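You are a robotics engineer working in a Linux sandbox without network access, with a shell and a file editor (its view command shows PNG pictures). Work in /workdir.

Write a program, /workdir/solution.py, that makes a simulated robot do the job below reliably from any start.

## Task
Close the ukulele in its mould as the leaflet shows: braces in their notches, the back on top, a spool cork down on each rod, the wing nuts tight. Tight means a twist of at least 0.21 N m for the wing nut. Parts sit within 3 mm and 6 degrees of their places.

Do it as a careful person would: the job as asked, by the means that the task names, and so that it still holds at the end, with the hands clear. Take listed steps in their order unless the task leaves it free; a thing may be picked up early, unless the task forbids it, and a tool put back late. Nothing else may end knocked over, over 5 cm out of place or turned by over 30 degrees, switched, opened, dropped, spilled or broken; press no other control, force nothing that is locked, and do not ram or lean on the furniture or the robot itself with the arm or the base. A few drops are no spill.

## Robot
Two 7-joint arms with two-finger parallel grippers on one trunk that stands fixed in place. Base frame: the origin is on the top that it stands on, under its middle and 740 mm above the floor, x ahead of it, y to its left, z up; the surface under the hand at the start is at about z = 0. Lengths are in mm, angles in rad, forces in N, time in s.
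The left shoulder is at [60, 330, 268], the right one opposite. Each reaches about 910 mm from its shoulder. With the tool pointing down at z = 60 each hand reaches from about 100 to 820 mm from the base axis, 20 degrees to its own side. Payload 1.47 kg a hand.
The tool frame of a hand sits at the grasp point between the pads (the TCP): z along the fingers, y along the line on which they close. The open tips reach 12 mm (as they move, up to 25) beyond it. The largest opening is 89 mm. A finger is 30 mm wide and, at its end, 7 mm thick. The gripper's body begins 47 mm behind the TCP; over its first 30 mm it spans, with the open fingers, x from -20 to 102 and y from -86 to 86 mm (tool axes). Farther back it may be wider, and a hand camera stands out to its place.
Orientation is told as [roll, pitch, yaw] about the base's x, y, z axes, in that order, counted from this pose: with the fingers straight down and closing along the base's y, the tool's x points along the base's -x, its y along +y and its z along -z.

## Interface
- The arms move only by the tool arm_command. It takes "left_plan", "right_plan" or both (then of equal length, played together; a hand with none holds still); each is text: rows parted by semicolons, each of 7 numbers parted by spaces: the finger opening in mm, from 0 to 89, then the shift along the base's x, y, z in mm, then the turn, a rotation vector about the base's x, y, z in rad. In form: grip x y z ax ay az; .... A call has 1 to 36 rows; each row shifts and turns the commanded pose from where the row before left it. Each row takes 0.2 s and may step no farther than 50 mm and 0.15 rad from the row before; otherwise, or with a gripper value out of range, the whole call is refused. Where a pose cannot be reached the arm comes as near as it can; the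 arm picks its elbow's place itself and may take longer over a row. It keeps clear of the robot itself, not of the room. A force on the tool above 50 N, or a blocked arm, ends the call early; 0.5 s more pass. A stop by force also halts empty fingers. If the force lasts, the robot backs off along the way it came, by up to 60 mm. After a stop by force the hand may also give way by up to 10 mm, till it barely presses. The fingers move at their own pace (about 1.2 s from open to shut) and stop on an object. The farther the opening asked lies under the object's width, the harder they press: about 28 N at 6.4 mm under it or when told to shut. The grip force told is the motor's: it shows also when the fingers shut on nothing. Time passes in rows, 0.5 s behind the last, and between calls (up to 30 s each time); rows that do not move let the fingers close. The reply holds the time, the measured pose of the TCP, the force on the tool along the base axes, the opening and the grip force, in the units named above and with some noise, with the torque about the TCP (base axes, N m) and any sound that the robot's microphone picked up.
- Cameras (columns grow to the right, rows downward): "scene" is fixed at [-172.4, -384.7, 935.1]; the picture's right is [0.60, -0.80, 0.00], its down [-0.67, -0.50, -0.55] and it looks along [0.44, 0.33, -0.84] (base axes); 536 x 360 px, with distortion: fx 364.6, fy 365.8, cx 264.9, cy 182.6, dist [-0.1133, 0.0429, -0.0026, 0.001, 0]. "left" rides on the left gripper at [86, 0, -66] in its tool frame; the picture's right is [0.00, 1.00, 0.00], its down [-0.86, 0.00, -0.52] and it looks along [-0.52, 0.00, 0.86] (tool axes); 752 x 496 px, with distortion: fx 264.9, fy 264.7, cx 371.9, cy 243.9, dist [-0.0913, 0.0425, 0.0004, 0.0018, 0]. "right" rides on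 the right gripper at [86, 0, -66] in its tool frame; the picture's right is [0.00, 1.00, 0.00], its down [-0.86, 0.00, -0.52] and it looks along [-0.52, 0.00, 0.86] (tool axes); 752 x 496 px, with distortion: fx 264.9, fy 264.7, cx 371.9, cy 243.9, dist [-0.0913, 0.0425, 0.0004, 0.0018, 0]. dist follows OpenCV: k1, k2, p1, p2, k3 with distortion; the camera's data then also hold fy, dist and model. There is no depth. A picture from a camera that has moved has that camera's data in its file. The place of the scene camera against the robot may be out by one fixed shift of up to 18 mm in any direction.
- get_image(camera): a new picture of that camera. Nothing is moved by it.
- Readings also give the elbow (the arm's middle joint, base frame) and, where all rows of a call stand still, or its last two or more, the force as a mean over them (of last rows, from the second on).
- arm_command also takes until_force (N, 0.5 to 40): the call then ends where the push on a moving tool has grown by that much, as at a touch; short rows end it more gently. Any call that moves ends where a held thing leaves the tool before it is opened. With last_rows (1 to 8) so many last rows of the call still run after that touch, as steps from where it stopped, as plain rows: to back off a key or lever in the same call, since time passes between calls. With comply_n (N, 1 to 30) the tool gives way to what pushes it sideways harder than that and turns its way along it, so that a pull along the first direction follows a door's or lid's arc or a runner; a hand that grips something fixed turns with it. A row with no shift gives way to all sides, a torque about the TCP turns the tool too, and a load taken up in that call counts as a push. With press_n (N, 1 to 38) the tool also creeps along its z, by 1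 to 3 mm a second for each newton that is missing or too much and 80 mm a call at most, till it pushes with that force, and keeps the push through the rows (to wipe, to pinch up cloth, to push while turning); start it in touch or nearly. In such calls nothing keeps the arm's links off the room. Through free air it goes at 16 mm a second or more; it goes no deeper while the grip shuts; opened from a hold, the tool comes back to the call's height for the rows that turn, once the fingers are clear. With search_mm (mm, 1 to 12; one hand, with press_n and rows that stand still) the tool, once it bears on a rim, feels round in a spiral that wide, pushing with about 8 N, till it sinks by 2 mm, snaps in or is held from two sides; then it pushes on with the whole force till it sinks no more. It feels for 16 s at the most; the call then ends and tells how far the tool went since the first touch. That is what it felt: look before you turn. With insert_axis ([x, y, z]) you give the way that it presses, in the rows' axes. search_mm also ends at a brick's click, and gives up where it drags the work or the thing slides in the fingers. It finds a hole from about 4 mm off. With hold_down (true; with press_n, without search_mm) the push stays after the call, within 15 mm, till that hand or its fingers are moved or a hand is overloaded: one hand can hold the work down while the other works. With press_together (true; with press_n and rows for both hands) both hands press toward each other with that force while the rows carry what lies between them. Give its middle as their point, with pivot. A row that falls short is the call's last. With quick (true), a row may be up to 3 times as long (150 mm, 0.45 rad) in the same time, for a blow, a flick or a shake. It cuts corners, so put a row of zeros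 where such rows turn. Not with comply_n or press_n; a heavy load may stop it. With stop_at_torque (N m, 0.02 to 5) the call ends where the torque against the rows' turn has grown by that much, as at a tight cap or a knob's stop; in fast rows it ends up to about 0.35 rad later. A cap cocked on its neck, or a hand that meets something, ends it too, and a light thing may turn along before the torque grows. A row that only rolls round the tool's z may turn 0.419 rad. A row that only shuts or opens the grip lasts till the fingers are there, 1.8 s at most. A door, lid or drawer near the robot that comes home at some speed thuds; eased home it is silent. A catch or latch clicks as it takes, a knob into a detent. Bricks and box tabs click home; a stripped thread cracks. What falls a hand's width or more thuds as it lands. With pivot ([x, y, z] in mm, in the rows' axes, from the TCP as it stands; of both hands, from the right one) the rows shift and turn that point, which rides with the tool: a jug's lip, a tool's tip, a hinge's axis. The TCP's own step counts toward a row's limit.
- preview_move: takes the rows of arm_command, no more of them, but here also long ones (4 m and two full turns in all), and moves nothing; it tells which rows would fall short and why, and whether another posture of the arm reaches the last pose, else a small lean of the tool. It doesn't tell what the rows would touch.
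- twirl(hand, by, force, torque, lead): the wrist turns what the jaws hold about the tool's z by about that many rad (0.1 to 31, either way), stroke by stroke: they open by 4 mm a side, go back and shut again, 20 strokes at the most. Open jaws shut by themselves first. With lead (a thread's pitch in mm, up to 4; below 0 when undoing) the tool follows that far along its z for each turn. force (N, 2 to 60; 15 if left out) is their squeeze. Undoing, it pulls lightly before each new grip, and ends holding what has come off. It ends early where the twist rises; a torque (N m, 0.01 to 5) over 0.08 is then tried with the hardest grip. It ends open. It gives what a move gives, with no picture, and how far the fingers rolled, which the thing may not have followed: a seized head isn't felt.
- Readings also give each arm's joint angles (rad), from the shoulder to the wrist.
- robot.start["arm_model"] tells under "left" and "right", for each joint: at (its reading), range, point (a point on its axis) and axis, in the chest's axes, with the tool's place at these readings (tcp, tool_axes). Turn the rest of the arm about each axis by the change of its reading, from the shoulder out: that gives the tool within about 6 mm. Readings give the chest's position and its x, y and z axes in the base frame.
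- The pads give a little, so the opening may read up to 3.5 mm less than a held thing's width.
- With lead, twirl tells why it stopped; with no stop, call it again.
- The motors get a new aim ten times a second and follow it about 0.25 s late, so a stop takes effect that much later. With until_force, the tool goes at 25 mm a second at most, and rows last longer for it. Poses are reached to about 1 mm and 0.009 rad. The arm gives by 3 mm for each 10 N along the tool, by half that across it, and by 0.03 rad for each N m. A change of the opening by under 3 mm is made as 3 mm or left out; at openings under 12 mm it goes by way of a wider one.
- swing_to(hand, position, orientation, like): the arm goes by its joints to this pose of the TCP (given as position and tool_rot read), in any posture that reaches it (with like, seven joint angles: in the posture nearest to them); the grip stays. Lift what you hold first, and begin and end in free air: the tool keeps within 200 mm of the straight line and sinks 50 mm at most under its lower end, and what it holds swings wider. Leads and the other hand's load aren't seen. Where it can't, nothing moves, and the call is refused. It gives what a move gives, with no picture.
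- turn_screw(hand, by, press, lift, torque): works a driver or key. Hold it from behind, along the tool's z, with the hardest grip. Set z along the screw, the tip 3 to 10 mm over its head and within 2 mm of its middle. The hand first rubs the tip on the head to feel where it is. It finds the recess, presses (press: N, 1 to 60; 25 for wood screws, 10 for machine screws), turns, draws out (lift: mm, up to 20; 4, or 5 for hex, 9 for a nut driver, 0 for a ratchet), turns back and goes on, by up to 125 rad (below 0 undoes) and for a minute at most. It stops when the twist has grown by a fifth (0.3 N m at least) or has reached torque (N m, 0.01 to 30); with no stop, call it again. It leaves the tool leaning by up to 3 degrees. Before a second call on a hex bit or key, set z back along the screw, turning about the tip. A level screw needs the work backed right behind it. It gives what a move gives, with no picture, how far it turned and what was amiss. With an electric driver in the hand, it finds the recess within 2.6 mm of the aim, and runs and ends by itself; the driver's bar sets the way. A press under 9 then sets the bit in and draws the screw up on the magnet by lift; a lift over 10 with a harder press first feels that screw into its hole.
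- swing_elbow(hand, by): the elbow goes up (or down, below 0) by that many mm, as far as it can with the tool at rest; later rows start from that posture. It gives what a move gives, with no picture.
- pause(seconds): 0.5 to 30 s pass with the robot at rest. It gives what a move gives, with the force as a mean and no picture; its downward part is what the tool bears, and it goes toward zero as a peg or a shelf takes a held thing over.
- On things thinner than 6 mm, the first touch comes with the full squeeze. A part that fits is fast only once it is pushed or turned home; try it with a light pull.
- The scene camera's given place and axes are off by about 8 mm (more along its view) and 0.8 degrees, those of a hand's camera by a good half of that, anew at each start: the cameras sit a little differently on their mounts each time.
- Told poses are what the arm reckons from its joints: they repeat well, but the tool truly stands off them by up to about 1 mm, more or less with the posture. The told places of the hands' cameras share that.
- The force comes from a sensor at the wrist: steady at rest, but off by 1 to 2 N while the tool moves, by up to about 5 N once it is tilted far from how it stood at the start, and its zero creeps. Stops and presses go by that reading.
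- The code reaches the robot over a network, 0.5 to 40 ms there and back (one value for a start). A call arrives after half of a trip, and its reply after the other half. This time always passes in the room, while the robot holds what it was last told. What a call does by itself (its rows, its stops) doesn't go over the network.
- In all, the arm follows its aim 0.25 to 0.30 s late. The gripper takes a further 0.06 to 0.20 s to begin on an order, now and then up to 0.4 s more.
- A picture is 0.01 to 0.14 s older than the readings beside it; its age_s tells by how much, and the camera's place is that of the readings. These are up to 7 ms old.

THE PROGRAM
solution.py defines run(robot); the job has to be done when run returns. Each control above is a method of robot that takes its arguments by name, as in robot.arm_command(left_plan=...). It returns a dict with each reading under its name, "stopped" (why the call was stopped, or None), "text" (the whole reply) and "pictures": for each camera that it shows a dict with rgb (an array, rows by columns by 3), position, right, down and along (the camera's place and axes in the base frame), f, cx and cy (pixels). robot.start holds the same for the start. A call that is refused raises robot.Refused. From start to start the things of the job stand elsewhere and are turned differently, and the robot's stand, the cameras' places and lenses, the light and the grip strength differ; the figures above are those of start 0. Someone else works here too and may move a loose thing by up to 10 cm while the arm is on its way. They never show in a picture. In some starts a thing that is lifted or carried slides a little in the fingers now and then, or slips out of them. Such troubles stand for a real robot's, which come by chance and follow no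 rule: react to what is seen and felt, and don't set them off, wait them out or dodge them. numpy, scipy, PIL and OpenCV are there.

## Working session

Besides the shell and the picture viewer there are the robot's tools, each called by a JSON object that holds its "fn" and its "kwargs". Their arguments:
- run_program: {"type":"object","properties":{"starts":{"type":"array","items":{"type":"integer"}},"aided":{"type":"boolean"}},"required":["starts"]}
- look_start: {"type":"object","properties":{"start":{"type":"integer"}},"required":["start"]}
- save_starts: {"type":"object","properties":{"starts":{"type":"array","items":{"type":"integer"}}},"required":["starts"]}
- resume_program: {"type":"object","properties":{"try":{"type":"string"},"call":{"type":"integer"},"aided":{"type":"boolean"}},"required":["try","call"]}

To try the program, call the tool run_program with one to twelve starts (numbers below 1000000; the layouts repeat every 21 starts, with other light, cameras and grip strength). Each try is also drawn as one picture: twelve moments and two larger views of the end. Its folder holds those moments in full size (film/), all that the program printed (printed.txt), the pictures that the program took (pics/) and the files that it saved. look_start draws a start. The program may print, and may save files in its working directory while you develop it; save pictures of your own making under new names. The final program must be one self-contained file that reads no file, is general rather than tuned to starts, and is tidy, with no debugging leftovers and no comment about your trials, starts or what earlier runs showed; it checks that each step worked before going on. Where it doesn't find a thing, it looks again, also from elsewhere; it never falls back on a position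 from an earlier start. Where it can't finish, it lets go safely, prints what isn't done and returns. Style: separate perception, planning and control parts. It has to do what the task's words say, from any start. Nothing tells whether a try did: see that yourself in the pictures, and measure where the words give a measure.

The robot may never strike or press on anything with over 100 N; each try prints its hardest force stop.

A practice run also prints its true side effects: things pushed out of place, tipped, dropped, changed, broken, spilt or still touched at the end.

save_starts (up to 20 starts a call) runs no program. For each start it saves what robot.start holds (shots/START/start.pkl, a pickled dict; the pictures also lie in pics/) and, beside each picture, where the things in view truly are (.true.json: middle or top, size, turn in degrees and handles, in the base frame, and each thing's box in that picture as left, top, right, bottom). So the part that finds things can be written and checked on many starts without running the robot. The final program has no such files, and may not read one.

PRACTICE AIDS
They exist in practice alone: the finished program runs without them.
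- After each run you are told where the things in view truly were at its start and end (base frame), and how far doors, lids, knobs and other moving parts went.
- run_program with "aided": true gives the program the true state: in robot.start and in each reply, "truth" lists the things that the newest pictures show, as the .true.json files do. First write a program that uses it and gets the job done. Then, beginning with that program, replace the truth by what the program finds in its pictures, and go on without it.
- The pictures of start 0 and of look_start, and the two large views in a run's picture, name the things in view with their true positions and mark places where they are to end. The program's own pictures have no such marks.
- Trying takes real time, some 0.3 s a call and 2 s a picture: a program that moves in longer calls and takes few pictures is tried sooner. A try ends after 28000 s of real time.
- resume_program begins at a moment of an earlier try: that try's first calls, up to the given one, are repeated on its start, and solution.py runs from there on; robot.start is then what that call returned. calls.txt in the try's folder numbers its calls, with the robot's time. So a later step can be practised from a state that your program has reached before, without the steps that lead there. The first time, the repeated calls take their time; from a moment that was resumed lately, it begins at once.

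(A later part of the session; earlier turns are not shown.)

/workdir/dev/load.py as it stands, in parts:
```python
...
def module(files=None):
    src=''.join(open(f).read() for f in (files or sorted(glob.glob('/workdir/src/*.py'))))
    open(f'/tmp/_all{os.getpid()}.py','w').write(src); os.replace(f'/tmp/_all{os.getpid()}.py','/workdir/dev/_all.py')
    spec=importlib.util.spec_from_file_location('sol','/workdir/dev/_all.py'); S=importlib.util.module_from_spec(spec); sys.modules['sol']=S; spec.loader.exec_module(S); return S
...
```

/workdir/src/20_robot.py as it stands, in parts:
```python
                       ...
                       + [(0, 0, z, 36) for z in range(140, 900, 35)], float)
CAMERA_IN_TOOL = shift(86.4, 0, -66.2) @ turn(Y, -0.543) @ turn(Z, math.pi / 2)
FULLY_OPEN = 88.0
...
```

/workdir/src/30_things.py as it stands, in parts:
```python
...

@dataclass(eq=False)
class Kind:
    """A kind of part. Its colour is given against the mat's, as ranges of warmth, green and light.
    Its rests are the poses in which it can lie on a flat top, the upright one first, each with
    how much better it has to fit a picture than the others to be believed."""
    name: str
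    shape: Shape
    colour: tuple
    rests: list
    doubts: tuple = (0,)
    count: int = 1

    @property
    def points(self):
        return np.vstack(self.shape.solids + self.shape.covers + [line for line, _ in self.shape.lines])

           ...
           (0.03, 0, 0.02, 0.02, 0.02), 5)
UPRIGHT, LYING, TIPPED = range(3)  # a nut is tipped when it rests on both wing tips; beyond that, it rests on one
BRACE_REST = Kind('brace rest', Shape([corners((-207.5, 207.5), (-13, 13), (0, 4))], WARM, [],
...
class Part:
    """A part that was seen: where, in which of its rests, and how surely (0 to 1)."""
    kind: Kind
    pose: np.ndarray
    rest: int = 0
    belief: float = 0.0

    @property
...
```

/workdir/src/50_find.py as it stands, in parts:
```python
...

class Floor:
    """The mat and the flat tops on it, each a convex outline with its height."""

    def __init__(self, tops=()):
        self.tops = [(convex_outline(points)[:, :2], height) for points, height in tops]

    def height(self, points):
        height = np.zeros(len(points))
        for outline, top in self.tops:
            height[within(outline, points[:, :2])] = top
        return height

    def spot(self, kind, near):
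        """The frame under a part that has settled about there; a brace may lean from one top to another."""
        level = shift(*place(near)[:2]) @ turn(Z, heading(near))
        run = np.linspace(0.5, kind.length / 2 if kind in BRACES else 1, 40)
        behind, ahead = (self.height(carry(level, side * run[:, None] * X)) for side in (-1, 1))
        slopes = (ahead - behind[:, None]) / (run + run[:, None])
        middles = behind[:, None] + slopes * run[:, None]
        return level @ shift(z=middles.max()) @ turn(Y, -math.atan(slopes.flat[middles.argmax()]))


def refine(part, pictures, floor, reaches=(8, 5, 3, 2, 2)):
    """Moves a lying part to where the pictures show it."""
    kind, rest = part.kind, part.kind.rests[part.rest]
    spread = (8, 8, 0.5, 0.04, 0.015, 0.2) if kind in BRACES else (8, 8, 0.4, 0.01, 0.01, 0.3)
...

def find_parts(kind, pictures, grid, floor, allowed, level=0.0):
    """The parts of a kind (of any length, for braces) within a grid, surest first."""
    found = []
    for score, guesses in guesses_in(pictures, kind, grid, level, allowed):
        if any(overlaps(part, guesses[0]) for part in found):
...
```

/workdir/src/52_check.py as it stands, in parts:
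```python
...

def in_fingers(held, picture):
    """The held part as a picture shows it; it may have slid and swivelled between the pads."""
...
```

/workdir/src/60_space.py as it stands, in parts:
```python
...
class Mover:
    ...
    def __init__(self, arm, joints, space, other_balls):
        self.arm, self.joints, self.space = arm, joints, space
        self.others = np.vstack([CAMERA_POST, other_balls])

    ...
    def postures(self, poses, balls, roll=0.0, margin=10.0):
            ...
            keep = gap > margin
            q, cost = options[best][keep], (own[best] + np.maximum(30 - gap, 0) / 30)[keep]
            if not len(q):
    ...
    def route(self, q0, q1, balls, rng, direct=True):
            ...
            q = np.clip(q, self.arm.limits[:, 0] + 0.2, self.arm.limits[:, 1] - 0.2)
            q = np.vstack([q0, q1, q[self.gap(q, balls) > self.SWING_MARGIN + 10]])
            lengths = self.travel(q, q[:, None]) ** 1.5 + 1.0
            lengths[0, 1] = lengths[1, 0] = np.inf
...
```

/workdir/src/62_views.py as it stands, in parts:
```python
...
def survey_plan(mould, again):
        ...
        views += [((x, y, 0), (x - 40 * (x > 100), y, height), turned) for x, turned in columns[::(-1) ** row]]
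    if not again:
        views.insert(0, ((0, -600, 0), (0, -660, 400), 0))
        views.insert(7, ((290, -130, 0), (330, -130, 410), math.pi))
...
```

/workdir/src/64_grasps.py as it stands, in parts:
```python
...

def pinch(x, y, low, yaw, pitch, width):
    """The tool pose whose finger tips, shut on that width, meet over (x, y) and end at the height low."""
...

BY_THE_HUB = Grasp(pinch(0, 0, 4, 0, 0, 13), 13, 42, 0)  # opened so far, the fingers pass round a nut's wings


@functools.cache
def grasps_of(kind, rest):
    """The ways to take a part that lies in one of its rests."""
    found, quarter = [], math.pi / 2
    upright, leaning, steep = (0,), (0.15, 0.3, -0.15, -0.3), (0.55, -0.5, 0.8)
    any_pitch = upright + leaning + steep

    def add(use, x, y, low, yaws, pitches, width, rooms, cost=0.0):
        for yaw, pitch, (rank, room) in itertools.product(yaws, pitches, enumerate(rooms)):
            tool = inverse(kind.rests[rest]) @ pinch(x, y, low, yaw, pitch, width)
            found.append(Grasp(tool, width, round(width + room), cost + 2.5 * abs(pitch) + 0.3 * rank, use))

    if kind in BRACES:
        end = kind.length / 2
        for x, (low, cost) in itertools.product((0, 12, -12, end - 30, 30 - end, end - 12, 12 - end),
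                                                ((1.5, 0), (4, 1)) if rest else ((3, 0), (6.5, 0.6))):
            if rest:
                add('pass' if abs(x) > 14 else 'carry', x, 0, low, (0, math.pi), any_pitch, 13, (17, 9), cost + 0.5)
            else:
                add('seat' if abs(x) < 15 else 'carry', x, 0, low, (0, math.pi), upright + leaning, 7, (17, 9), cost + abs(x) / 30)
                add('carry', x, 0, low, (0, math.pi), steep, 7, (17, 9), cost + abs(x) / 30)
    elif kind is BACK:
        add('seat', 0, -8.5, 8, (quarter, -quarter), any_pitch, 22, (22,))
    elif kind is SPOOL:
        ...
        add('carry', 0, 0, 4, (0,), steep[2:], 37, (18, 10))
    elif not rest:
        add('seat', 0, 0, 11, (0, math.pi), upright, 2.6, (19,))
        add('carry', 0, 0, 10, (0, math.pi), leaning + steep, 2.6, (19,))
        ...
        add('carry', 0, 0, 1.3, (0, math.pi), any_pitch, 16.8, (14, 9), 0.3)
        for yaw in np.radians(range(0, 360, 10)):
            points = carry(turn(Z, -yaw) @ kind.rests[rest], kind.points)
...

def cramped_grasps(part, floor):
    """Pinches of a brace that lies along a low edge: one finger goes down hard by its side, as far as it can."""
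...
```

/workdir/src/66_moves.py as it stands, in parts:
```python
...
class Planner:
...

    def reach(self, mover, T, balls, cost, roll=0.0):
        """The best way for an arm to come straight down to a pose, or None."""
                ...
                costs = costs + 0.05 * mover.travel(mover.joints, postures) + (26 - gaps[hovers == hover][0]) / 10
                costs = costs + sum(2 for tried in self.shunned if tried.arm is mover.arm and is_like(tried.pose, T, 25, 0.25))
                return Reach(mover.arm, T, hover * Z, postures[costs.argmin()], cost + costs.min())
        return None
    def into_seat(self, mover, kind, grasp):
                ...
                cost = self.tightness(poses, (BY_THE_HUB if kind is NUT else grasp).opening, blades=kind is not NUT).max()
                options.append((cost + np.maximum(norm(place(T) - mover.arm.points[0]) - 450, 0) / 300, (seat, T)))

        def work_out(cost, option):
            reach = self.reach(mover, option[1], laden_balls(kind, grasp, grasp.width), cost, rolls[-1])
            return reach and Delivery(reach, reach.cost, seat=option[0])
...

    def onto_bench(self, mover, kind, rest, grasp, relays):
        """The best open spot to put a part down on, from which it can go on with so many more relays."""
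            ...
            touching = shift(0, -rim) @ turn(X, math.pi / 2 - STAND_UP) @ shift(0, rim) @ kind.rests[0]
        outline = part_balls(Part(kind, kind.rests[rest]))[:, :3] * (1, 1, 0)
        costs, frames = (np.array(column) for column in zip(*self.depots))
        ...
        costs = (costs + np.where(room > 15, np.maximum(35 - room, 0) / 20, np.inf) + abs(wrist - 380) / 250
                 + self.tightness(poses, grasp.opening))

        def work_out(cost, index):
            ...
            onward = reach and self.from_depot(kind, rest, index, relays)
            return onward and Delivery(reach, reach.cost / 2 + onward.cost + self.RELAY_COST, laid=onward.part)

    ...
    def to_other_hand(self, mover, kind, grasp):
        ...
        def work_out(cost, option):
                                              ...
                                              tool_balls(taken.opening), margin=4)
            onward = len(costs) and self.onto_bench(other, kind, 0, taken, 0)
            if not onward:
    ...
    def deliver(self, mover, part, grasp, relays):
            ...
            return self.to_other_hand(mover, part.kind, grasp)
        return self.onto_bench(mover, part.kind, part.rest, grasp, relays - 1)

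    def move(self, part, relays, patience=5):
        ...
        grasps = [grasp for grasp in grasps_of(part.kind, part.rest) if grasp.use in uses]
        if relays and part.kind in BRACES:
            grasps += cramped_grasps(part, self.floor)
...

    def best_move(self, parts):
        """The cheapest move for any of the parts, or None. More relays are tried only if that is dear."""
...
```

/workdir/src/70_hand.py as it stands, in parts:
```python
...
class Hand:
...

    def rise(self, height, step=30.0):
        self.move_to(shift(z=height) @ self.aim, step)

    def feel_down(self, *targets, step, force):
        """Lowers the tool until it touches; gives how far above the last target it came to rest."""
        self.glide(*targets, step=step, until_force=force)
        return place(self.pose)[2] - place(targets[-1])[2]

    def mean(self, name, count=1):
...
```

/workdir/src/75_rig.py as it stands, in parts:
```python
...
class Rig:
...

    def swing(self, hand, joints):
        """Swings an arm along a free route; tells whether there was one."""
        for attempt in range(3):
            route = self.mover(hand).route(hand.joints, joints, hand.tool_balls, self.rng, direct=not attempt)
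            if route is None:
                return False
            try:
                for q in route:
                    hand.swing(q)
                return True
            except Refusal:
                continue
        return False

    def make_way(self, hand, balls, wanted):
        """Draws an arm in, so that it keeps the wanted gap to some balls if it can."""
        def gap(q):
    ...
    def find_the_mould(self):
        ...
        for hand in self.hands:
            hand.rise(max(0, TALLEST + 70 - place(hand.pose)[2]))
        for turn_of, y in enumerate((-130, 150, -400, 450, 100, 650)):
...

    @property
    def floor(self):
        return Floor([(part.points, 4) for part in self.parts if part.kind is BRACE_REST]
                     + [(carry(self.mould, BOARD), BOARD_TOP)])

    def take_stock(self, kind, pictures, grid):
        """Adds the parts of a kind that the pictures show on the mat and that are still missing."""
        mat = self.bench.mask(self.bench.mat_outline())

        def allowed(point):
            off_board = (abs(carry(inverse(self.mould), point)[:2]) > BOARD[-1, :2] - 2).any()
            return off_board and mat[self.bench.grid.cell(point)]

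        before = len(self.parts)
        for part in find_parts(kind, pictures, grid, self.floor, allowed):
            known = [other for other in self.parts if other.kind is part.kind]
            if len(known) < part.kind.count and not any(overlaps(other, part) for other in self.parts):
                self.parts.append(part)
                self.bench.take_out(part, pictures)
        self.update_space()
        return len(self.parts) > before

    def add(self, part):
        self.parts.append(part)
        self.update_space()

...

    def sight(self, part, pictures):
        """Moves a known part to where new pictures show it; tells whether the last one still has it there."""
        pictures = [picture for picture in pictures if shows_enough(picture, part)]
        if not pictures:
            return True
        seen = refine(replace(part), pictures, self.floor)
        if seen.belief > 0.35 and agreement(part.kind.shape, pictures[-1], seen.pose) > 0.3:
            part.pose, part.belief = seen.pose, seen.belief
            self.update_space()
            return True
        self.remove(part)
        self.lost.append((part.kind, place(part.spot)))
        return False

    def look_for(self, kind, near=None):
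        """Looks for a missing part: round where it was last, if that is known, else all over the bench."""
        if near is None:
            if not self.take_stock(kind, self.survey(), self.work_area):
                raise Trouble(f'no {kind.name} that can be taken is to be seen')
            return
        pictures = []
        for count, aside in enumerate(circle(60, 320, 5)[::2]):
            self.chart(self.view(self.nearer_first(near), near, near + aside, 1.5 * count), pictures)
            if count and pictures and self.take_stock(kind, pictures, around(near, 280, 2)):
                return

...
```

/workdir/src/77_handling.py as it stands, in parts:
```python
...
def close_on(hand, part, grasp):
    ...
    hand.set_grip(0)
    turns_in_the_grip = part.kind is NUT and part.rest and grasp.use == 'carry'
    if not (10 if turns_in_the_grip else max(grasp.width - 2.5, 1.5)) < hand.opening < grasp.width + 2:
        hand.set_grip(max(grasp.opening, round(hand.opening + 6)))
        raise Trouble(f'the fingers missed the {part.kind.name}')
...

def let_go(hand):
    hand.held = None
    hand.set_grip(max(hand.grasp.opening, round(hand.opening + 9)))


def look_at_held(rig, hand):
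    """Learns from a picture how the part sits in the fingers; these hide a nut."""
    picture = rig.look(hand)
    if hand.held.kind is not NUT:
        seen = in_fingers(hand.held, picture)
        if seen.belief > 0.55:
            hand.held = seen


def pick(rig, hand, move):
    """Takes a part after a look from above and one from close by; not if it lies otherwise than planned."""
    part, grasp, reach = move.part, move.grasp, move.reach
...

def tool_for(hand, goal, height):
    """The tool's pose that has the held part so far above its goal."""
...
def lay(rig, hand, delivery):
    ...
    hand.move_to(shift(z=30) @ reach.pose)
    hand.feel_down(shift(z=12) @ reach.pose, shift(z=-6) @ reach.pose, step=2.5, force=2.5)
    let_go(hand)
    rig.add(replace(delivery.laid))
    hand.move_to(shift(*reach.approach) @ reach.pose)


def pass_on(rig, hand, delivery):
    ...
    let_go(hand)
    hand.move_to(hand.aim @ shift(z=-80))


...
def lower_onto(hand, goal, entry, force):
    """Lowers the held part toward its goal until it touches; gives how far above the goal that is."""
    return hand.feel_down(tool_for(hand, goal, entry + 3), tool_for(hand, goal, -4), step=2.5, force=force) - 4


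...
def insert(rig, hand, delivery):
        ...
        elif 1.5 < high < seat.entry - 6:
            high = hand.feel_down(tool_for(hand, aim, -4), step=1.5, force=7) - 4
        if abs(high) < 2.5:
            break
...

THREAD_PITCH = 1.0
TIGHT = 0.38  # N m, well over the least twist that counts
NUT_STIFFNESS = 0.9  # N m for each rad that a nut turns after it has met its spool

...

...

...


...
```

```bash
cd /workdir; export OMP_NUM_THREADS=1 OPENBLAS_NUM_THREADS=1; cp -r src bak/src_ctx9a
cat > /tmp/e1.py <<'EOF'
import sys; sys.path.insert(0,'/workdir/dev')
from ed import *
# ---- robot, space
sub('src/20_robot.py',"""CAMERA_IN_TOOL =""","""CAMERA_BOOM = np.array([(x, 0, z, 110) for x in (-130, -270) for z in range(400, 900, 140)], float)  # room kept for it
CAMERA_IN_TOOL =""")
sub('src/60_space.py',"np.vstack([CAMERA_POST, other_balls])","np.vstack([CAMERA_POST, CAMERA_BOOM, other_balls + (0, 0, 0, 8)])")
sub('src/60_space.py',"(own[best] + np.maximum(30 - gap, 0) / 30)[keep]","(own[best] + np.interp(gap, (10, 18, 32), (1, 0.4, 0)))[keep]")
sub('src/60_space.py',"""            q = np.vstack([q0, q1, q[self.gap(q, balls) > self.SWING_MARGIN + 10]])
""","""            x, _, z = self.arm.forward(q)[:, :3, 3].T
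            q = np.vstack([q0, q1, q[(self.gap(q, balls) > self.SWING_MARGIN + 10) & (x > -150) & (z < 650)]])
""")
# ---- things
sub('src/30_things.py',"""    \"\"\"A part that was seen: where, in which of its rests, and how surely (0 to 1).\"\"\"
    kind: Kind
    pose: np.ndarray
    rest: int = 0
    belief: float = 0.0
""","""    \"\"\"A part that was seen: where, in which of its rests, how surely (0 to 1), and whether from close by.\"\"\"
    kind: Kind
    pose: np.ndarray
    rest: int = 0
    belief: float = 0.0
    examined: bool = False
""")
sub('src/30_things.py',"UPRIGHT, LYING, TIPPED = range(3)  # a nut is tipped when it rests on both wing tips; beyond that, it rests on one",
"UPRIGHT, LYING, TIPPED = range(3)  # a tipped nut rests on both wing tips; in its last two rests it has rolled onto one")
# ---- floor
between('src/50_find.py','class Floor:','def refine(','''class Floor:
    """The mat and the flat tops over it, each an outline with its height, from the lowest up."""

    def __init__(self, tops=()):
        self.tops = [(outline[:, :2].astype(np.float32), height) for outline, height in tops]

    def height(self, points):
        height = np.zeros(len(points))
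        for outline, top in self.tops:
            height[[cv2.pointPolygonTest(outline, xy, False) > 0 for xy in points[:, :2].tolist()]] = top
        return height

    def spot(self, kind, near):
        """The frame under a part that has settled about there; a brace may lean from one top to another."""
        level = shift(*place(near)[:2]) @ turn(Z, heading(near))
        if kind not in BRACES:
            return level @ shift(z=self.height(place(level)[None])[0])
        run = np.linspace(0.5, kind.length / 2, 40)
        behind, ahead = (self.height(carry(level, side * run[:, None] * X)) for side in (-1, 1))
        slopes = (ahead - behind[:, None]) / (run + run[:, None])
        middles = behind[:, None] + slopes * run[:, None]
        return level @ shift(z=middles.max()) @ turn(Y, -math.atan(slopes.flat[middles.argmax()]))


''')
sub('src/50_find.py','''def find_parts(kind, pictures, grid, floor, allowed, level=0.0):
    """The parts of a kind (of any length, for braces) within a grid, surest first."""
    found = []
''','''def find_parts(kind, pictures, grid, floor, level):
    """The parts of a kind (of any length, for braces) within a grid and on tops of about that level, surest first."""
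    def allowed(point):
        return abs(floor.height(point[None])[0] - level) < 5

    found = []
''')
sub('src/52_check.py','''def in_fingers(''','''def seen_again(part, pictures, floor):
    """A lying part as close pictures show it, or None if it has gone. A nut may well lie otherwise than thought."""
    seen = refine(refine(replace(part), pictures[:1], floor), pictures, floor)
    if part.kind is NUT:
        here = place(part.spot)
        for other in find_parts(NUT, pictures, around(here, 45, 1), floor, here[2]):
            refine(other, pictures, floor, (3, 2, 2))
            if norm(place(other.spot) - here) < 25 and other.belief > seen.belief + 0.02:
                seen = other
    return seen if seen.belief > 0.35 and agreement(part.kind.shape, pictures[-1], seen.pose) > 0.3 else None


def in_fingers(''')
# ---- grasps
between('src/64_grasps.py','@dataclass(eq=False)\nclass Grasp','def pinch(','''@dataclass(eq=False)
class Grasp:
    """The tool's pose in a part's frame, the part's width there, and the opening to come with.

    Its use tells what it is good for besides carrying: to 'seat' the part, to 'stand' it up, or to 'pass' it
    to the other hand; one that is to 'drag' the part only lies on it. The tool sinks so much farther, till it touches."""
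    tool: np.ndarray
    width: float
    opening: float
    cost: float
    use: str = 'carry'
    sink: float = 0.0


''')
sub('src/64_grasps.py',"pinch(0, 0, 4, 0, 0, 13)","pinch(0, 0, 2.5, 0, 0, 13)")
between('src/64_grasps.py',"    elif not rest:\n        add('seat', 0, 0, 11","        for yaw in np.radians(range(0, 360, 10)):","""    elif rest == UPRIGHT:
        add('seat', 0, 0, 10.3, (0, math.pi), upright, 2.6, (19,))
        add('carry', 0, 0, 10, (0, math.pi), leaning + steep, 2.6, (19,))
        add('carry', 0, 0, 7, (quarter, -quarter), any_pitch, 32.6, (14,), 0.5)
    else:
        if rest > TIPPED:  # the tool rolls half as far as the nut, with one finger on the mat
            roll = turn(Y, -math.asin(kind.rests[rest][2, 0]) / 2)
            tool = inverse(kind.rests[rest]) @ shift(0, -12, 5.4) @ roll @ pinch(0, 0, 0, quarter, 0, 32.6)
            found.append(Grasp(tool, 32.6, 47, 0, 'stand', sink=3.5))
        else:
            add('stand' if rest == LYING else 'carry', 0, -12, 1.3, (quarter,), upright, 32.6, (14, 9))
        add('carry', 0, 0, 1.3, (0, math.pi), any_pitch, 16.8, (14, 9), 0.3)
""")
between('src/64_grasps.py','def cramped_grasps','@functools.cache\ndef receiving','''@functools.cache
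def drags_of(kind, rest):
    """The shifts in its spot's frame by which a part can be dragged, and the ways to lay the shut fingers on it.

    A brace is dragged out of a narrow place. A tipped nut that is drawn by its hub rolls back onto its side."""
    points = carry(kind.rests[rest], kind.points)
    top = points[points[:, 2].argmax()]
    if kind in BRACES:
        ways = [length * X for length in (50, -50, 100, -100, 140, -140)] + [30 * Y, -30 * Y] * rest
        touches = [shift(x, 0, top[2]) for x in (0, kind.length / 2 - 20, 20 - kind.length / 2)]
    elif rest == TIPPED:
        ways, touches = [11 * Y], [shift(0, top[1] - 3, top[2]) @ turn(Z, math.pi / 2)]
    else:
        return [], []
    grasps = []
    for touch, yaw, roll in itertools.product(touches, (0, math.pi), (0, 0.3, -0.3, 0.6, -0.6)):
        edge = shift(0, math.copysign(6.5, roll) if roll else 3.5)
        tool = inverse(kind.rests[rest]) @ touch @ turn(Z, yaw) @ turn(X, roll) @ edge @ pinch(0, 0, 0, 0, 0, 0)
        grasps.append(Grasp(tool, 0, 0, abs(roll), 'drag', sink=4))
    return ways, grasps


''')
EOF
python3 /tmp/e1.py
```

```text
(no output)
```

```bash
cd /workdir; export OMP_NUM_THREADS=1 OPENBLAS_NUM_THREADS=1; cat > /tmp/e2.py <<'EOF'
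import sys; sys.path.insert(0,'/workdir/dev')
from ed import *
p='src/66_moves.py'
sub(p,"""    def reach(self, mover, T, balls, cost, roll=0.0):""","""    def distrust(self, mover, poses):
        \"\"\"A cost for each pose that is like one at which this arm has failed before.\"\"\"
        cost = np.zeros(len(poses))
        for tried in self.shunned:
            near = norm(poses[:, :3, 3] - place(tried.pose)) < 25
            alike = (poses[:, :3, :3] * tried.pose[:3, :3]).sum((1, 2)) > 1 + 2 * math.cos(0.2)
            cost += (tried.arm is mover.arm) * near * (0.3 + 1.5 * alike)
        return cost

    def reach(self, mover, T, balls, cost, roll=0.0):""")
sub(p,"""                costs = costs + sum(2 for tried in self.shunned if tried.arm is mover.arm and is_like(tried.pose, T, 25, 0.25))
""","")
sub(p,"""                options.append((cost + np.maximum(norm(place(T) - mover.arm.points[0]) - 450, 0) / 300, (seat, T)))
""","""                far = max(norm(place(T) - mover.arm.points[0]) - 450, 0)
                options.append((cost + far / 300 + self.distrust(mover, T[None])[0], (seat, T)))
""")
between(p,"    def onto_bench(","        outline = part_balls",'''    def onto_bench(self, mover, kind, rest, grasp, relays, side):
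        """The best open spot to put a part down on, from which it can go on with so many more relays.

        It is better not carried over the mould, but left on the side (of y) that it comes from."""
        touching = kind.rests[rest]
        if grasp.use == 'stand':
            rest, rim = UPRIGHT, kind.shape.solids[0][:, 1].max()
            touching = shift(0, -rim) @ turn(X, math.pi / 2 - STAND_UP) @ shift(0, rim) @ kind.rests[rest]
        rest = min(rest, LYING)
''')
sub(p,"""                 + self.tightness(poses, grasp.opening))
""","""                 + self.tightness(poses, grasp.opening) + self.distrust(mover, poses)
                 + 0.6 * (side * (frames[:, 1, 3] - place(self.mould)[1]) < 0))
""")
sub(p,"self.onto_bench(other, kind, 0, taken, 0)","self.onto_bench(other, kind, UPRIGHT, taken, 0, 0)")
sub(p,"""        return self.onto_bench(mover, part.kind, part.rest, grasp, relays - 1)
""","""        side = np.sign(place(part.pose)[1] - place(self.mould)[1])
        return self.onto_bench(mover, part.kind, part.rest, grasp, relays - 1, side)
""")
between(p,"        if relays and part.kind in BRACES:","        def work_out(cost, option):\n            mover, grasp, T = option",'''        yaws = np.radians(range(0, 360, 15)) if part.kind is SPOOL and part.rest == UPRIGHT else [0]
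        options = []
        for opening in {grasp.opening for grasp in grasps}:
            group = [(grasp, yaw) for grasp in grasps if grasp.opening == opening for yaw in yaws]
            poses = np.array([part.pose @ turn(Z, yaw) @ grasp.tool for grasp, yaw in group])
            costs = self.tightness(poses, opening)
            options += [(grasp.cost + cost, (mover, grasp, T)) for mover in self.movers
                        for (grasp, _), T, cost in zip(group, poses, costs + self.distrust(mover, poses))
                        if norm(place(T) - 200 * T[:3, 2] - mover.arm.points[0]) < 760]

''')
between(p,"    def best_move(",None,'''    def can_slide(self, part, way):
        """Whether nothing stands in the way of a part that slides by a shift of its spot's frame."""
        flat = part_balls(Part(part.kind, part.kind.rests[part.rest]))[:, :3] * (1, 1, 0)
        swept = np.vstack([flat + share * way for share in np.linspace(0, 1, 20)])
        swept = swept[(abs(swept) > abs(flat).max(0) + 10).any(1)]
        return bool((self.space.clearance(carry(part.spot, swept + 2 * Z)) > 2.5).all())

    def drag(self, part, relays):
        """The best way to drag a part to where it can go on with so many more relays, or None."""
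        (ways, grasps), balls, options = drags_of(part.kind, part.rest), tool_balls(0), []
        rest = min(part.rest, LYING)
        for way in ways:
            there = Part(part.kind, part.spot @ shift(*way) @ part.kind.rests[rest], rest)
            onward = self.can_slide(part, way) and self.move(there, relays, patience=2)
            for grasp in grasps if onward else ():
                poses = np.array([part.spot @ shift(*share * way) @ part.kind.rests[part.rest] @ grasp.tool
                                  for share in np.linspace(0, 1, 15)])
                tips = np.vstack([carry(T, balls[balls[:, 3] == 0, :3]) for T in poses])
                if (tips[:, 2] > self.floor.height(tips) + 1.5).all():
                    cost = grasp.cost + onward.cost + norm(way) / 150 + self.tightness(shift(z=4) @ poses, 0).max()
                    options += [(cost + self.distrust(mover, poses[:1])[0], (mover, grasp, poses, there))
                                for mover in self.movers]

        def work_out(cost, option):
            mover, grasp, poses, there = option
            hover = 90 * Z
            path = [shift(*hover) @ poses[0], *poses[::7], shift(*hover) @ poses[-1]]
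            postures, costs = mover.postures(path, balls)
            if not len(costs):
                return None
            start, end = (Reach(mover.arm, T, hover, postures[0], costs[0]) for T in (poses[0], poses[-1]))
            return Move(part, grasp, start, Delivery(end, cost, laid=there), cost + costs[0] + self.RELAY_COST / 2)

        return cheapest(options, work_out, 4)

    def best_move(self, parts):
        """The cheapest move for any of the parts, or None. More relays are tried only if that is dear."""
        best = None
        for relays, part in itertools.product(range(3), parts):
            if best is None or best.cost > 2.5 + (self.RELAY_COST + 2) * relays:
                moves = [best, self.move(part, relays), relays and self.drag(part, relays - 1)]
                best = min(filter(None, moves), key=lambda move: move.cost, default=None)
        return best


''')
sub('src/64_grasps.py',"""            add('stand' if rest == LYING else 'carry', 0, -12, 1.3, (quarter,), upright, 32.6, (14, 9))
        add('carry', 0, 0, 1.3, (0, math.pi), any_pitch, 16.8, (14, 9), 0.3)
""","""            add('stand' if rest == LYING else 'carry', 0, -12, 1.3, (quarter,), upright, 32.6, (14, 9))
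        add('carry', 0, 0, 1.3, (0, math.pi), any_pitch, 16.8, (14, 9), 0.3)
""")
sub(p,"""            return onward and Delivery(reach, reach.cost / 2 + onward.cost + self.RELAY_COST, laid=onward.part)""",
"""            return onward and Delivery(reach, reach.cost / 2 + onward.cost + relay_cost, laid=onward.part)""")
sub(p,"""        rest = min(rest, LYING)
        outline""","""        relay_cost = self.RELAY_COST * (3 if rest == TIPPED else 1)  # that one has yet to be rolled back
        rest = min(rest, LYING)
        outline""")
# ---- hand
p='src/70_hand.py'
sub(p,"""    def rise(self, height, step=30.0):
        self.move_to(shift(z=height) @ self.aim, step)
""","""    def withdraw(self, offset):
        \"\"\"Shifts the tool into freer air, as far as the arm can.\"\"\"
        if self.glide(shift(*offset) @ self.aim):
            raise Trouble(f'the {self.name} hand was stopped: {self.readings["stopped"]}')
""")
sub(p,"""    def feel_down(self, *targets, step, force):
        \"\"\"Lowers the tool until it touches; gives how far above the last target it came to rest.\"\"\"
        self.glide(*targets, step=step, until_force=force)
        return place(self.pose)[2] - place(targets[-1])[2]
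""","""    def feel_down(self, target, above, below, step, force):
        \"\"\"Lowers the tool from above a pose to below it, until it touches; gives how far above it came to rest.\"\"\"
        self.glide(shift(z=above) @ target, shift(z=-below) @ target, step=step, until_force=force)
        return place(self.pose)[2] - place(target)[2]
""")
# ---- rig
p='src/75_rig.py'
between(p,"    def swing(self, hand, joints):","    def make_way(",'''    def swing(self, hand, joints):
        """Swings an arm along a free route, and finds another if it strays; tells whether it got there."""
        def follows(q):
            hand.swing(q)
            return abs(hand.joints - q).max() < 0.3

        for attempt in range(3):
            route = self.mover(hand).route(hand.joints, joints, hand.tool_balls, self.rng, direct=not attempt)
            try:
                if route is None or all(map(follows, route)):
                    return route is not None
            except Refusal:
                continue
        return False

''')
sub(p,"hand.rise(max(0, TALLEST + 70 - place(hand.pose)[2]))","hand.withdraw(max(0, TALLEST + 70 - place(hand.pose)[2]) * Z)")
between(p,"    @property\n    def floor(self):","    def add(self, part):",'''    @property
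    def floor(self):
        tops = [(convex_outline(part.points), 4) for part in self.parts if part.kind is BRACE_REST]
        tops += [(convex_outline(carry(self.mould, BOARD)), BOARD_TOP)]
        for kind, outline in ((BACK, body_line(4, 2.5)), (SPOOL, circle(19, 9))):
            lids = [carry(part.pose, outline) for part in self.parts if part.kind is kind and place(part.pose)[2] > RIM]
            tops += [(lid, round(lid[0, 2], 1)) for lid in lids]
        return Floor(tops)

    def take_stock(self, kind, pictures, grid):
        """Adds the missing parts of a kind that the pictures show; a nut may also lie on the mould."""
        def missing(like):
            return sum(part.kind is like for part in self.parts) < like.count

        before, floor = len(self.parts), self.floor
        for level in sorted({0} | {top for _, top in floor.tops if kind is NUT and top >= BOARD_TOP}):
            for part in find_parts(kind, pictures, grid, floor, level) if kind in BRACES or missing(kind) else ():
                if (missing(part.kind) and self.on_mat(place(part.pose)[None])[0]
                        and not any(overlaps(other, part) for other in self.parts)):
                    self.parts.append(part)
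                    self.bench.take_out(part, pictures)
        self.update_space()
        return len(self.parts) > before

''')
between(p,"    def sight(self, part, pictures):","    @property\n    def work_area",'''    def sight(self, part, pictures):
        """Moves a known part to where new pictures show it; tells whether it is still about there."""
        pictures = [picture for picture in pictures if shows_enough(picture, part)]
        seen = seen_again(part, pictures, self.floor) if pictures else part
        if seen is None:
            self.remove(part)
            self.lost.append((part.kind, place(part.spot)))
            return False
        part.pose, part.rest, part.belief = seen.pose, seen.rest, seen.belief
        self.update_space()
        return True

    def look_for(self, kind, near=None):
        """Looks for a missing part round where it was last, or all over the bench; tells whether it is found."""
        if near is None:
            return self.take_stock(kind, self.survey(), self.work_area)
        pictures, first = [], self.rng.uniform(0, 2 * math.pi)
        for yaw in first + np.arange(4) * math.pi / 2:
            eye = near * (1, 1, 0) + carry(turn(Z, yaw), (80, 0, 320))
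            self.chart(self.view(self.nearer_first(near), near, eye, yaw), pictures)
            if len(pictures) > 1 and self.take_stock(kind, pictures, around(near, 280, 2)):
                return True
        return False

''')
sub('src/62_views.py',"""    The first time some views look in from outside, over the things that stand around.\"\"\"""",
"""    The first time some views look in from outside, over the things that stand around; later at the mould's sides.\"\"\"""")
sub('src/62_views.py',"""    if not again:
        views.insert(0""","""    if again:
        views += [((x / 2, y / 2, 0), (x, y, 300), yaw) for x, y in ((130, 150), (-160, 150), (-160, -170), (130, -170))]
    else:
        views.insert(0""")
EOF
python3 /tmp/e2.py
cat > /tmp/e3.py <<'EOF'
import sys; sys.path.insert(0,'/workdir/dev')
from ed import *
p='src/77_handling.py'
sub(p,"""    turns_in_the_grip = part.kind is NUT and part.rest and grasp.use == 'carry'
    if not (10 if turns_in_the_grip else max(grasp.width - 2.5, 1.5)) < hand.opening < grasp.width + 2:
""","""    may_turn = part.kind is NUT and part.rest != UPRIGHT
    least, most = (10, 35) if may_turn else (max(grasp.width - 2.5, 1.5), grasp.width + 2)
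    if not least < hand.opening < most:
""")
between(p,"def pick(rig, hand, move):","def tool_for(",'''def come_down(rig, hand, move):
    """Lowers the tool to a part, after a look from above and one from close by; tells whether it got there.

    It stays up if the part has gone, or if that lies so differently that the move is better planned anew."""
    part, grasp, reach = move.part, move.grasp, move.reach
    on_spot, rest = inverse(part.spot) @ reach.pose, part.rest
    hand.set_grip(grasp.opening)
    rig.go(hand, reach.joints, reach.approach)
    pictures = [rig.look(hand)]
    hand.move_to(shift(z=42) @ reach.pose)
    if not rig.sight(part, pictures + [rig.look(hand)]):
        return False
    target = part.spot @ on_spot
    suits = is_like(target, reach.pose, 12, 0.35) if part.examined else part.rest == rest and is_like(target, reach.pose, 4, 0.15)
    part.examined = not suits
    if suits and hand.feel_down(target, 24, grasp.sink, step=2.5 if grasp.sink else 5, force=3 if grasp.sink else 4) > 4:
        raise Trouble(f'something is in the way at the {part.kind.name}')
    return suits


def pick(rig, hand, move):
    """Takes a part and lifts it; tells whether it lay as planned."""
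    part, grasp = move.part, move.grasp
    if not come_down(rig, hand, move):
        return False
    if hand.readings['stopped']:
        hand.withdraw((0.3 + finger_reach(grasp.width) - finger_reach(grasp.opening)) * Z)
    close_on(hand, part, grasp)
    rig.remove(part)
    hand.withdraw(move.reach.approach)
    look_at_held(rig, hand)
    return True


def drag(rig, hand, move):
    """Presses the shut fingers lightly on a part and draws it along; the next look shows how far it came."""
    part, laid = move.part, move.delivery.laid
    way, planned = place(move.delivery.reach.pose) - place(move.reach.pose), part.spot
    if not come_down(rig, hand, move):
        return
    if not hand.readings['stopped']:
        raise Trouble(f'the fingers missed the {part.kind.name}')
    moved = part.spot @ inverse(planned)
    hand.glide(shift(*moved[:3, :3] @ way) @ hand.aim, step=min(6, norm(way) / 10), press_n=4, insert_axis=[0, 0, -1])
    rig.remove(part)
    rig.add(replace(laid, pose=moved @ laid.pose))
    hand.withdraw(move.delivery.reach.approach)


''')
sub(p,"""    hand.feel_down(shift(z=12) @ reach.pose, shift(z=-6) @ reach.pose, step=2.5, force=2.5)
    let_go(hand)
    rig.add(replace(delivery.laid))
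    hand.move_to(shift(*reach.approach) @ reach.pose)
""","""    hand.feel_down(reach.pose, 12, 6, step=2.5, force=2.5)
    let_go(hand)
    rig.add(replace(delivery.laid))
    hand.withdraw(reach.approach)
""")
sub(p,"    hand.move_to(hand.aim @ shift(z=-80))\n","    hand.withdraw(-80 * hand.aim[:3, 2])\n")
sub(p,"""    return hand.feel_down(tool_for(hand, goal, entry + 3), tool_for(hand, goal, -4), step=2.5, force=force) - 4
""","""    return hand.feel_down(tool_for(hand, goal, 0), entry + 3, 4, step=2.5, force=force)
""")
sub(p,"""            high = hand.feel_down(tool_for(hand, aim, -4), step=1.5, force=7) - 4
""","""            high = hand.feel_down(tool_for(hand, aim, 0), high, 4, step=1.5, force=7)
""")
sub(p,"""    let_go(hand)
    seat.part, seat.done = Part(seat.kind, goal), True
    rig.add(seat.part)
    hand.move_to(shift(*delivery.reach.approach) @ delivery.reach.pose)
    rig.look(hand)
""","""    let_go(hand)
    seat.part, seat.done = Part(seat.kind, goal), True
    rig.add(seat.part)
    hand.withdraw(delivery.reach.approach)
    if seat.kind is not SPOOL and in_seat(seat.part, rig.look(hand)) < 0.3:
        recheck(rig, seat)


def recheck(rig, seat):
    \"\"\"A part that was felt to go home doesn't show there: its seat is open again if it shows somewhere else.\"\"\"
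    rig.remove(seat.part)
    if rig.look_for(seat.kind, place(seat.part.pose)) and any(part.kind is seat.kind for part in rig.parts):
        seat.part, seat.done = None, False
        raise Trouble(f'the {seat.kind.name} has not stayed in its place')
    rig.add(seat.part)
""")
sub(p,"TIGHT = 0.38 ","TIGHT = 0.44 ")
sub(p,"hand.mean('ft_torque', 3)","hand.mean('ft_torque', 4)")
sub(p,"        hand.rise(6)\n","        hand.withdraw(6 * Z)\n")
sub(p,"back = np.r_[place(start) - place(hand.aim), 0, 0,","back = np.r_[place(start) - place(hand.pose), 0, 0,")
between(p,"def run_down(","def screw_on(",'''def run_down(hand, start):
    """Turns a started nut down by its hub, half a turn at a time from the tool's pose start on, till it is tight.

    Tells whether there is a nut on the rod."""
    def turned():
        return NUT_ROLL / 2 - wrap(heading(hand.aim) - heading(start) + NUT_ROLL / 2)

    for _ in range(18):
        hand.set_grip(BY_THE_HUB.opening)
        back = np.r_[place(start) - place(hand.pose), 0, 0, min(turned(), math.pi)]
        hand.play(np.tile(back / 9, (9, 1)))
        zero = hand.reading('ft_torque')[2]
        hand.set_grip(0)
        if 4 < hand.opening < 8:
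            return False
        if not 10 < hand.opening < 35:
            raise Trouble('the fingers missed the hub of the wing nut')
        before = hand.pose
        while turned() < math.pi - 0.02 and hand.play(screw_rows(math.pi - turned()), stop_at_torque=0.12):
            if tighten(hand, min(1.0, NUT_ROLL - turned()), zero):
                return True
        if hand.pose[:3, 0] @ before[:3, 0] < -0.98:  # the nut's axis lies midway between the ends of a half turn
            start = shift(*((place(before) + place(hand.pose)) / 2 - place(start))[:2] / 2) @ start
    raise Trouble('the wing nut does not get tight')


''')
between(p,"def screw_on(",None,'''def screw_on(rig, hand, delivery):
    """Screws the held nut onto its rod, or goes on with one that is there."""
    seat, reach = delivery.seat, delivery.reach
    start = pose(place(rig.mould @ seat.pose @ shift(z=-NUT_TRAVEL) @ BY_THE_HUB.tool), reach.pose[:3, :3])
    if hand.held:
        start_nut(rig, hand, delivery)
    else:
        hand.set_grip(BY_THE_HUB.opening)
        rig.go(hand, reach.joints, reach.approach)
        hand.move_to(shift(z=35) @ start)
        if hand.feel_down(start, 20, 0, step=4, force=4) > 2:
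            raise Trouble('something is in the way at the rod')
    seat.done = run_down(hand, start)
    if seat.done:
        seat.part.pose = hand.pose @ inverse(BY_THE_HUB.tool)
        rig.update_space()
    else:
        rig.lose(seat.part)
        seat.part = None
    hand.set_grip(BY_THE_HUB.opening)
    hand.withdraw(reach.approach)


''')
sub(p,"Part(NUT, shift(z=-6) @ goal)","Part(NUT, shift(z=-NUT_TRAVEL) @ goal)")
sub(p,"THREAD_PITCH = 1.0\n","THREAD_PITCH = 1.0\nNUT_TRAVEL = 6.0  # from the rod's tip down to the spool\n")
p='src/75_rig.py'
sub(p,"""            self.remove(part)
            self.lost.append((part.kind, place(part.spot)))
            return False
        part.pose""","""            self.lose(part)
            return False
        part.pose""")
sub(p,"""    def sight(self""","""    def lose(self, part):
        self.remove(part)
        self.lost.append((part.kind, place(part.spot)))

    def sight(self""")
p='src/80_job.py'
sub(p,"PATIENCE = 20","PATIENCE = 30")
between(p,"    def advance(self","    def tidy_up(",'''    def note_nuts_on_rods(self, seats):
        """A nut that slipped out may have come to stand on its rod."""
        for seat, part in itertools.product(seats, self.loose_parts(seats)):
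            if seat.kind is NUT and part.rest == UPRIGHT and norm(place(part.pose) - place(self.rig.mould @ seat.pose)) < 8:
                seat.part = part

    def advance(self, seats):
        """One move toward filling one of the seats."""
        self.note_nuts_on_rods(seats)
        started = [seat for seat in seats if seat.part]
        if started:
            planner = self.planner(started)
            deliveries = [planner.into_seat(mover, NUT, BY_THE_HUB) for mover in planner.movers]
            if not any(deliveries):
                raise Trouble('the wing nut is out of reach')
            self.deliver(min(filter(None, deliveries), key=lambda delivery: delivery.cost))
            return
        move = self.planner(seats).best_move(self.loose_parts(seats))
        if move is None:
            self.search(seats[0].kind)
        elif move.grasp.use == 'drag':
            self.attempt(drag, move)
        elif self.attempt(pick, move):
            self.deliver(move.delivery)

    def search(self, kind):
        """Looks over the whole bench, for parts that are missing and for more room round the others."""
        if not self.rig.look_for(kind):
            raise Trouble(f'no {kind.name} that can be taken is to be seen')

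    def put_away(self, hand):
        planner = self.planner([seat for step in self.steps for seat in step if not seat.done])
        mover = planner.movers[hand is self.rig.hands[1]]
        for relays in range(3):
            delivery = planner.onto_bench(mover, hand.held.kind, hand.held.rest, hand.grasp, relays, 0)
            if delivery:
                self.attempt(lay, delivery)
                return
        raise Trouble(f'there is no place to put the {hand.held.kind.name} down')

''')
EOF
python3 /tmp/e3.py; grep -n "rise(\|cramped\|allowed" src/*.py dev/x4.py dev/dry.py dev/p1.py; cat dev/fake2.py
```

```text
src/50_find.py:166:def guesses_in(pictures, kind, grid, level, allowed):
src/50_find.py:171:                outline_matches(likeness, seen, grid, outline, np.radians(yaws), rim, least, 30) if allowed(place(spot))]
src/50_find.py:200:    def allowed(point):
src/50_find.py:204:    for score, guesses in guesses_in(pictures, kind, grid, level, allowed):
dev/p1.py:14:    return '%s %s r%d %s cost %.1f (%.1f,%.1f) pitch %.0f op %.0f hov %d/%d q5 %.1f/%.1f -> %s'%(m.part.kind.name,S.place(m.part.pose)[:2].round(),m.part.rest,hn(m.reach),m.cost,m.reach.cost,d.reach.cost,pit,g.opening,m.reach.approach[2],d.reach.approach[2],m.reach.joints[4],d.reach.joints[4],'seat' if d.seat else 'PASS '+describe(d.passed) if d.passed else ('up ' if g.use=='stand' else 'cramped ' if g.cramped else 'RELAY ')+str(S.place(d.laid.pose)[:2].round()))
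dev/p1.py:28:            if max(m.reach.cost,d.reach.cost)>lim or d.passed or m.grasp.cramped or time.time()-t1>12: print(n,describe(m),'t %.0f'%(time.time()-t1))
"""kinematic fake: pictures are stubbed; uses a rough true map"""
import sys,time; sys.path.insert(0,'dev')
from load import *
S=module()
MY={0:90,1:40,2:40,3:90,4:140,5:340,6:40,7:40,8:40,9:90,10:140,11:40,12:340,13:40,14:490,15:-10,16:140,17:540,18:90,19:140,20:40}
class F:
    class Refused(Exception): pass
    def __init__(s,n):
        s.start=pickle.load(open(f'shots/{n}/start.pkl','rb')); s.st={k:v for k,v in s.start.items() if k!='pictures'}; s.n=0; s.sw=0
    def swing_to(s,hand,position,orientation,like): s.sw+=1; s.st[hand+'_joint angles']=like; s.st[hand+'_position']=position; s.st[hand+'_tool_rot']=orientation; return dict(s.st)
if __name__=='__main__':
  for n in map(int,sys.argv[1:]):
    f=F(n); rig=S.Rig(f); mx=308 if n in(0,15) else 358; t=time.time()
    rig.look=lambda h:(h.name,S.carry(h.pose,(86,0,-66)).round(),np.degrees(h.reading('tool_rot')).round(),h.joints.round(1))
    print(rig.view([rig.hands[0]],(300,-130,0),(300,-130,450),0)); print(rig.view([rig.hands[1]],(300,150,0),(300,150,450),0))
    rig.mould=S.shift(mx,MY[n]); rig.bench.mat_views[rig.bench.mask(S.corners((-40,mx+392),(MY[n]-1150,MY[n]+360),(0,))[[0,1,3,2]])]=1; rig.update_space()
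    for tg,eye,yaw in S.survey_plan(rig.mould,0): print(eye,round(yaw,1),rig.view(rig.hands[::1 if tg[1]<40 else -1],tg,eye,yaw),f.sw)
    print(time.time()-t)
```

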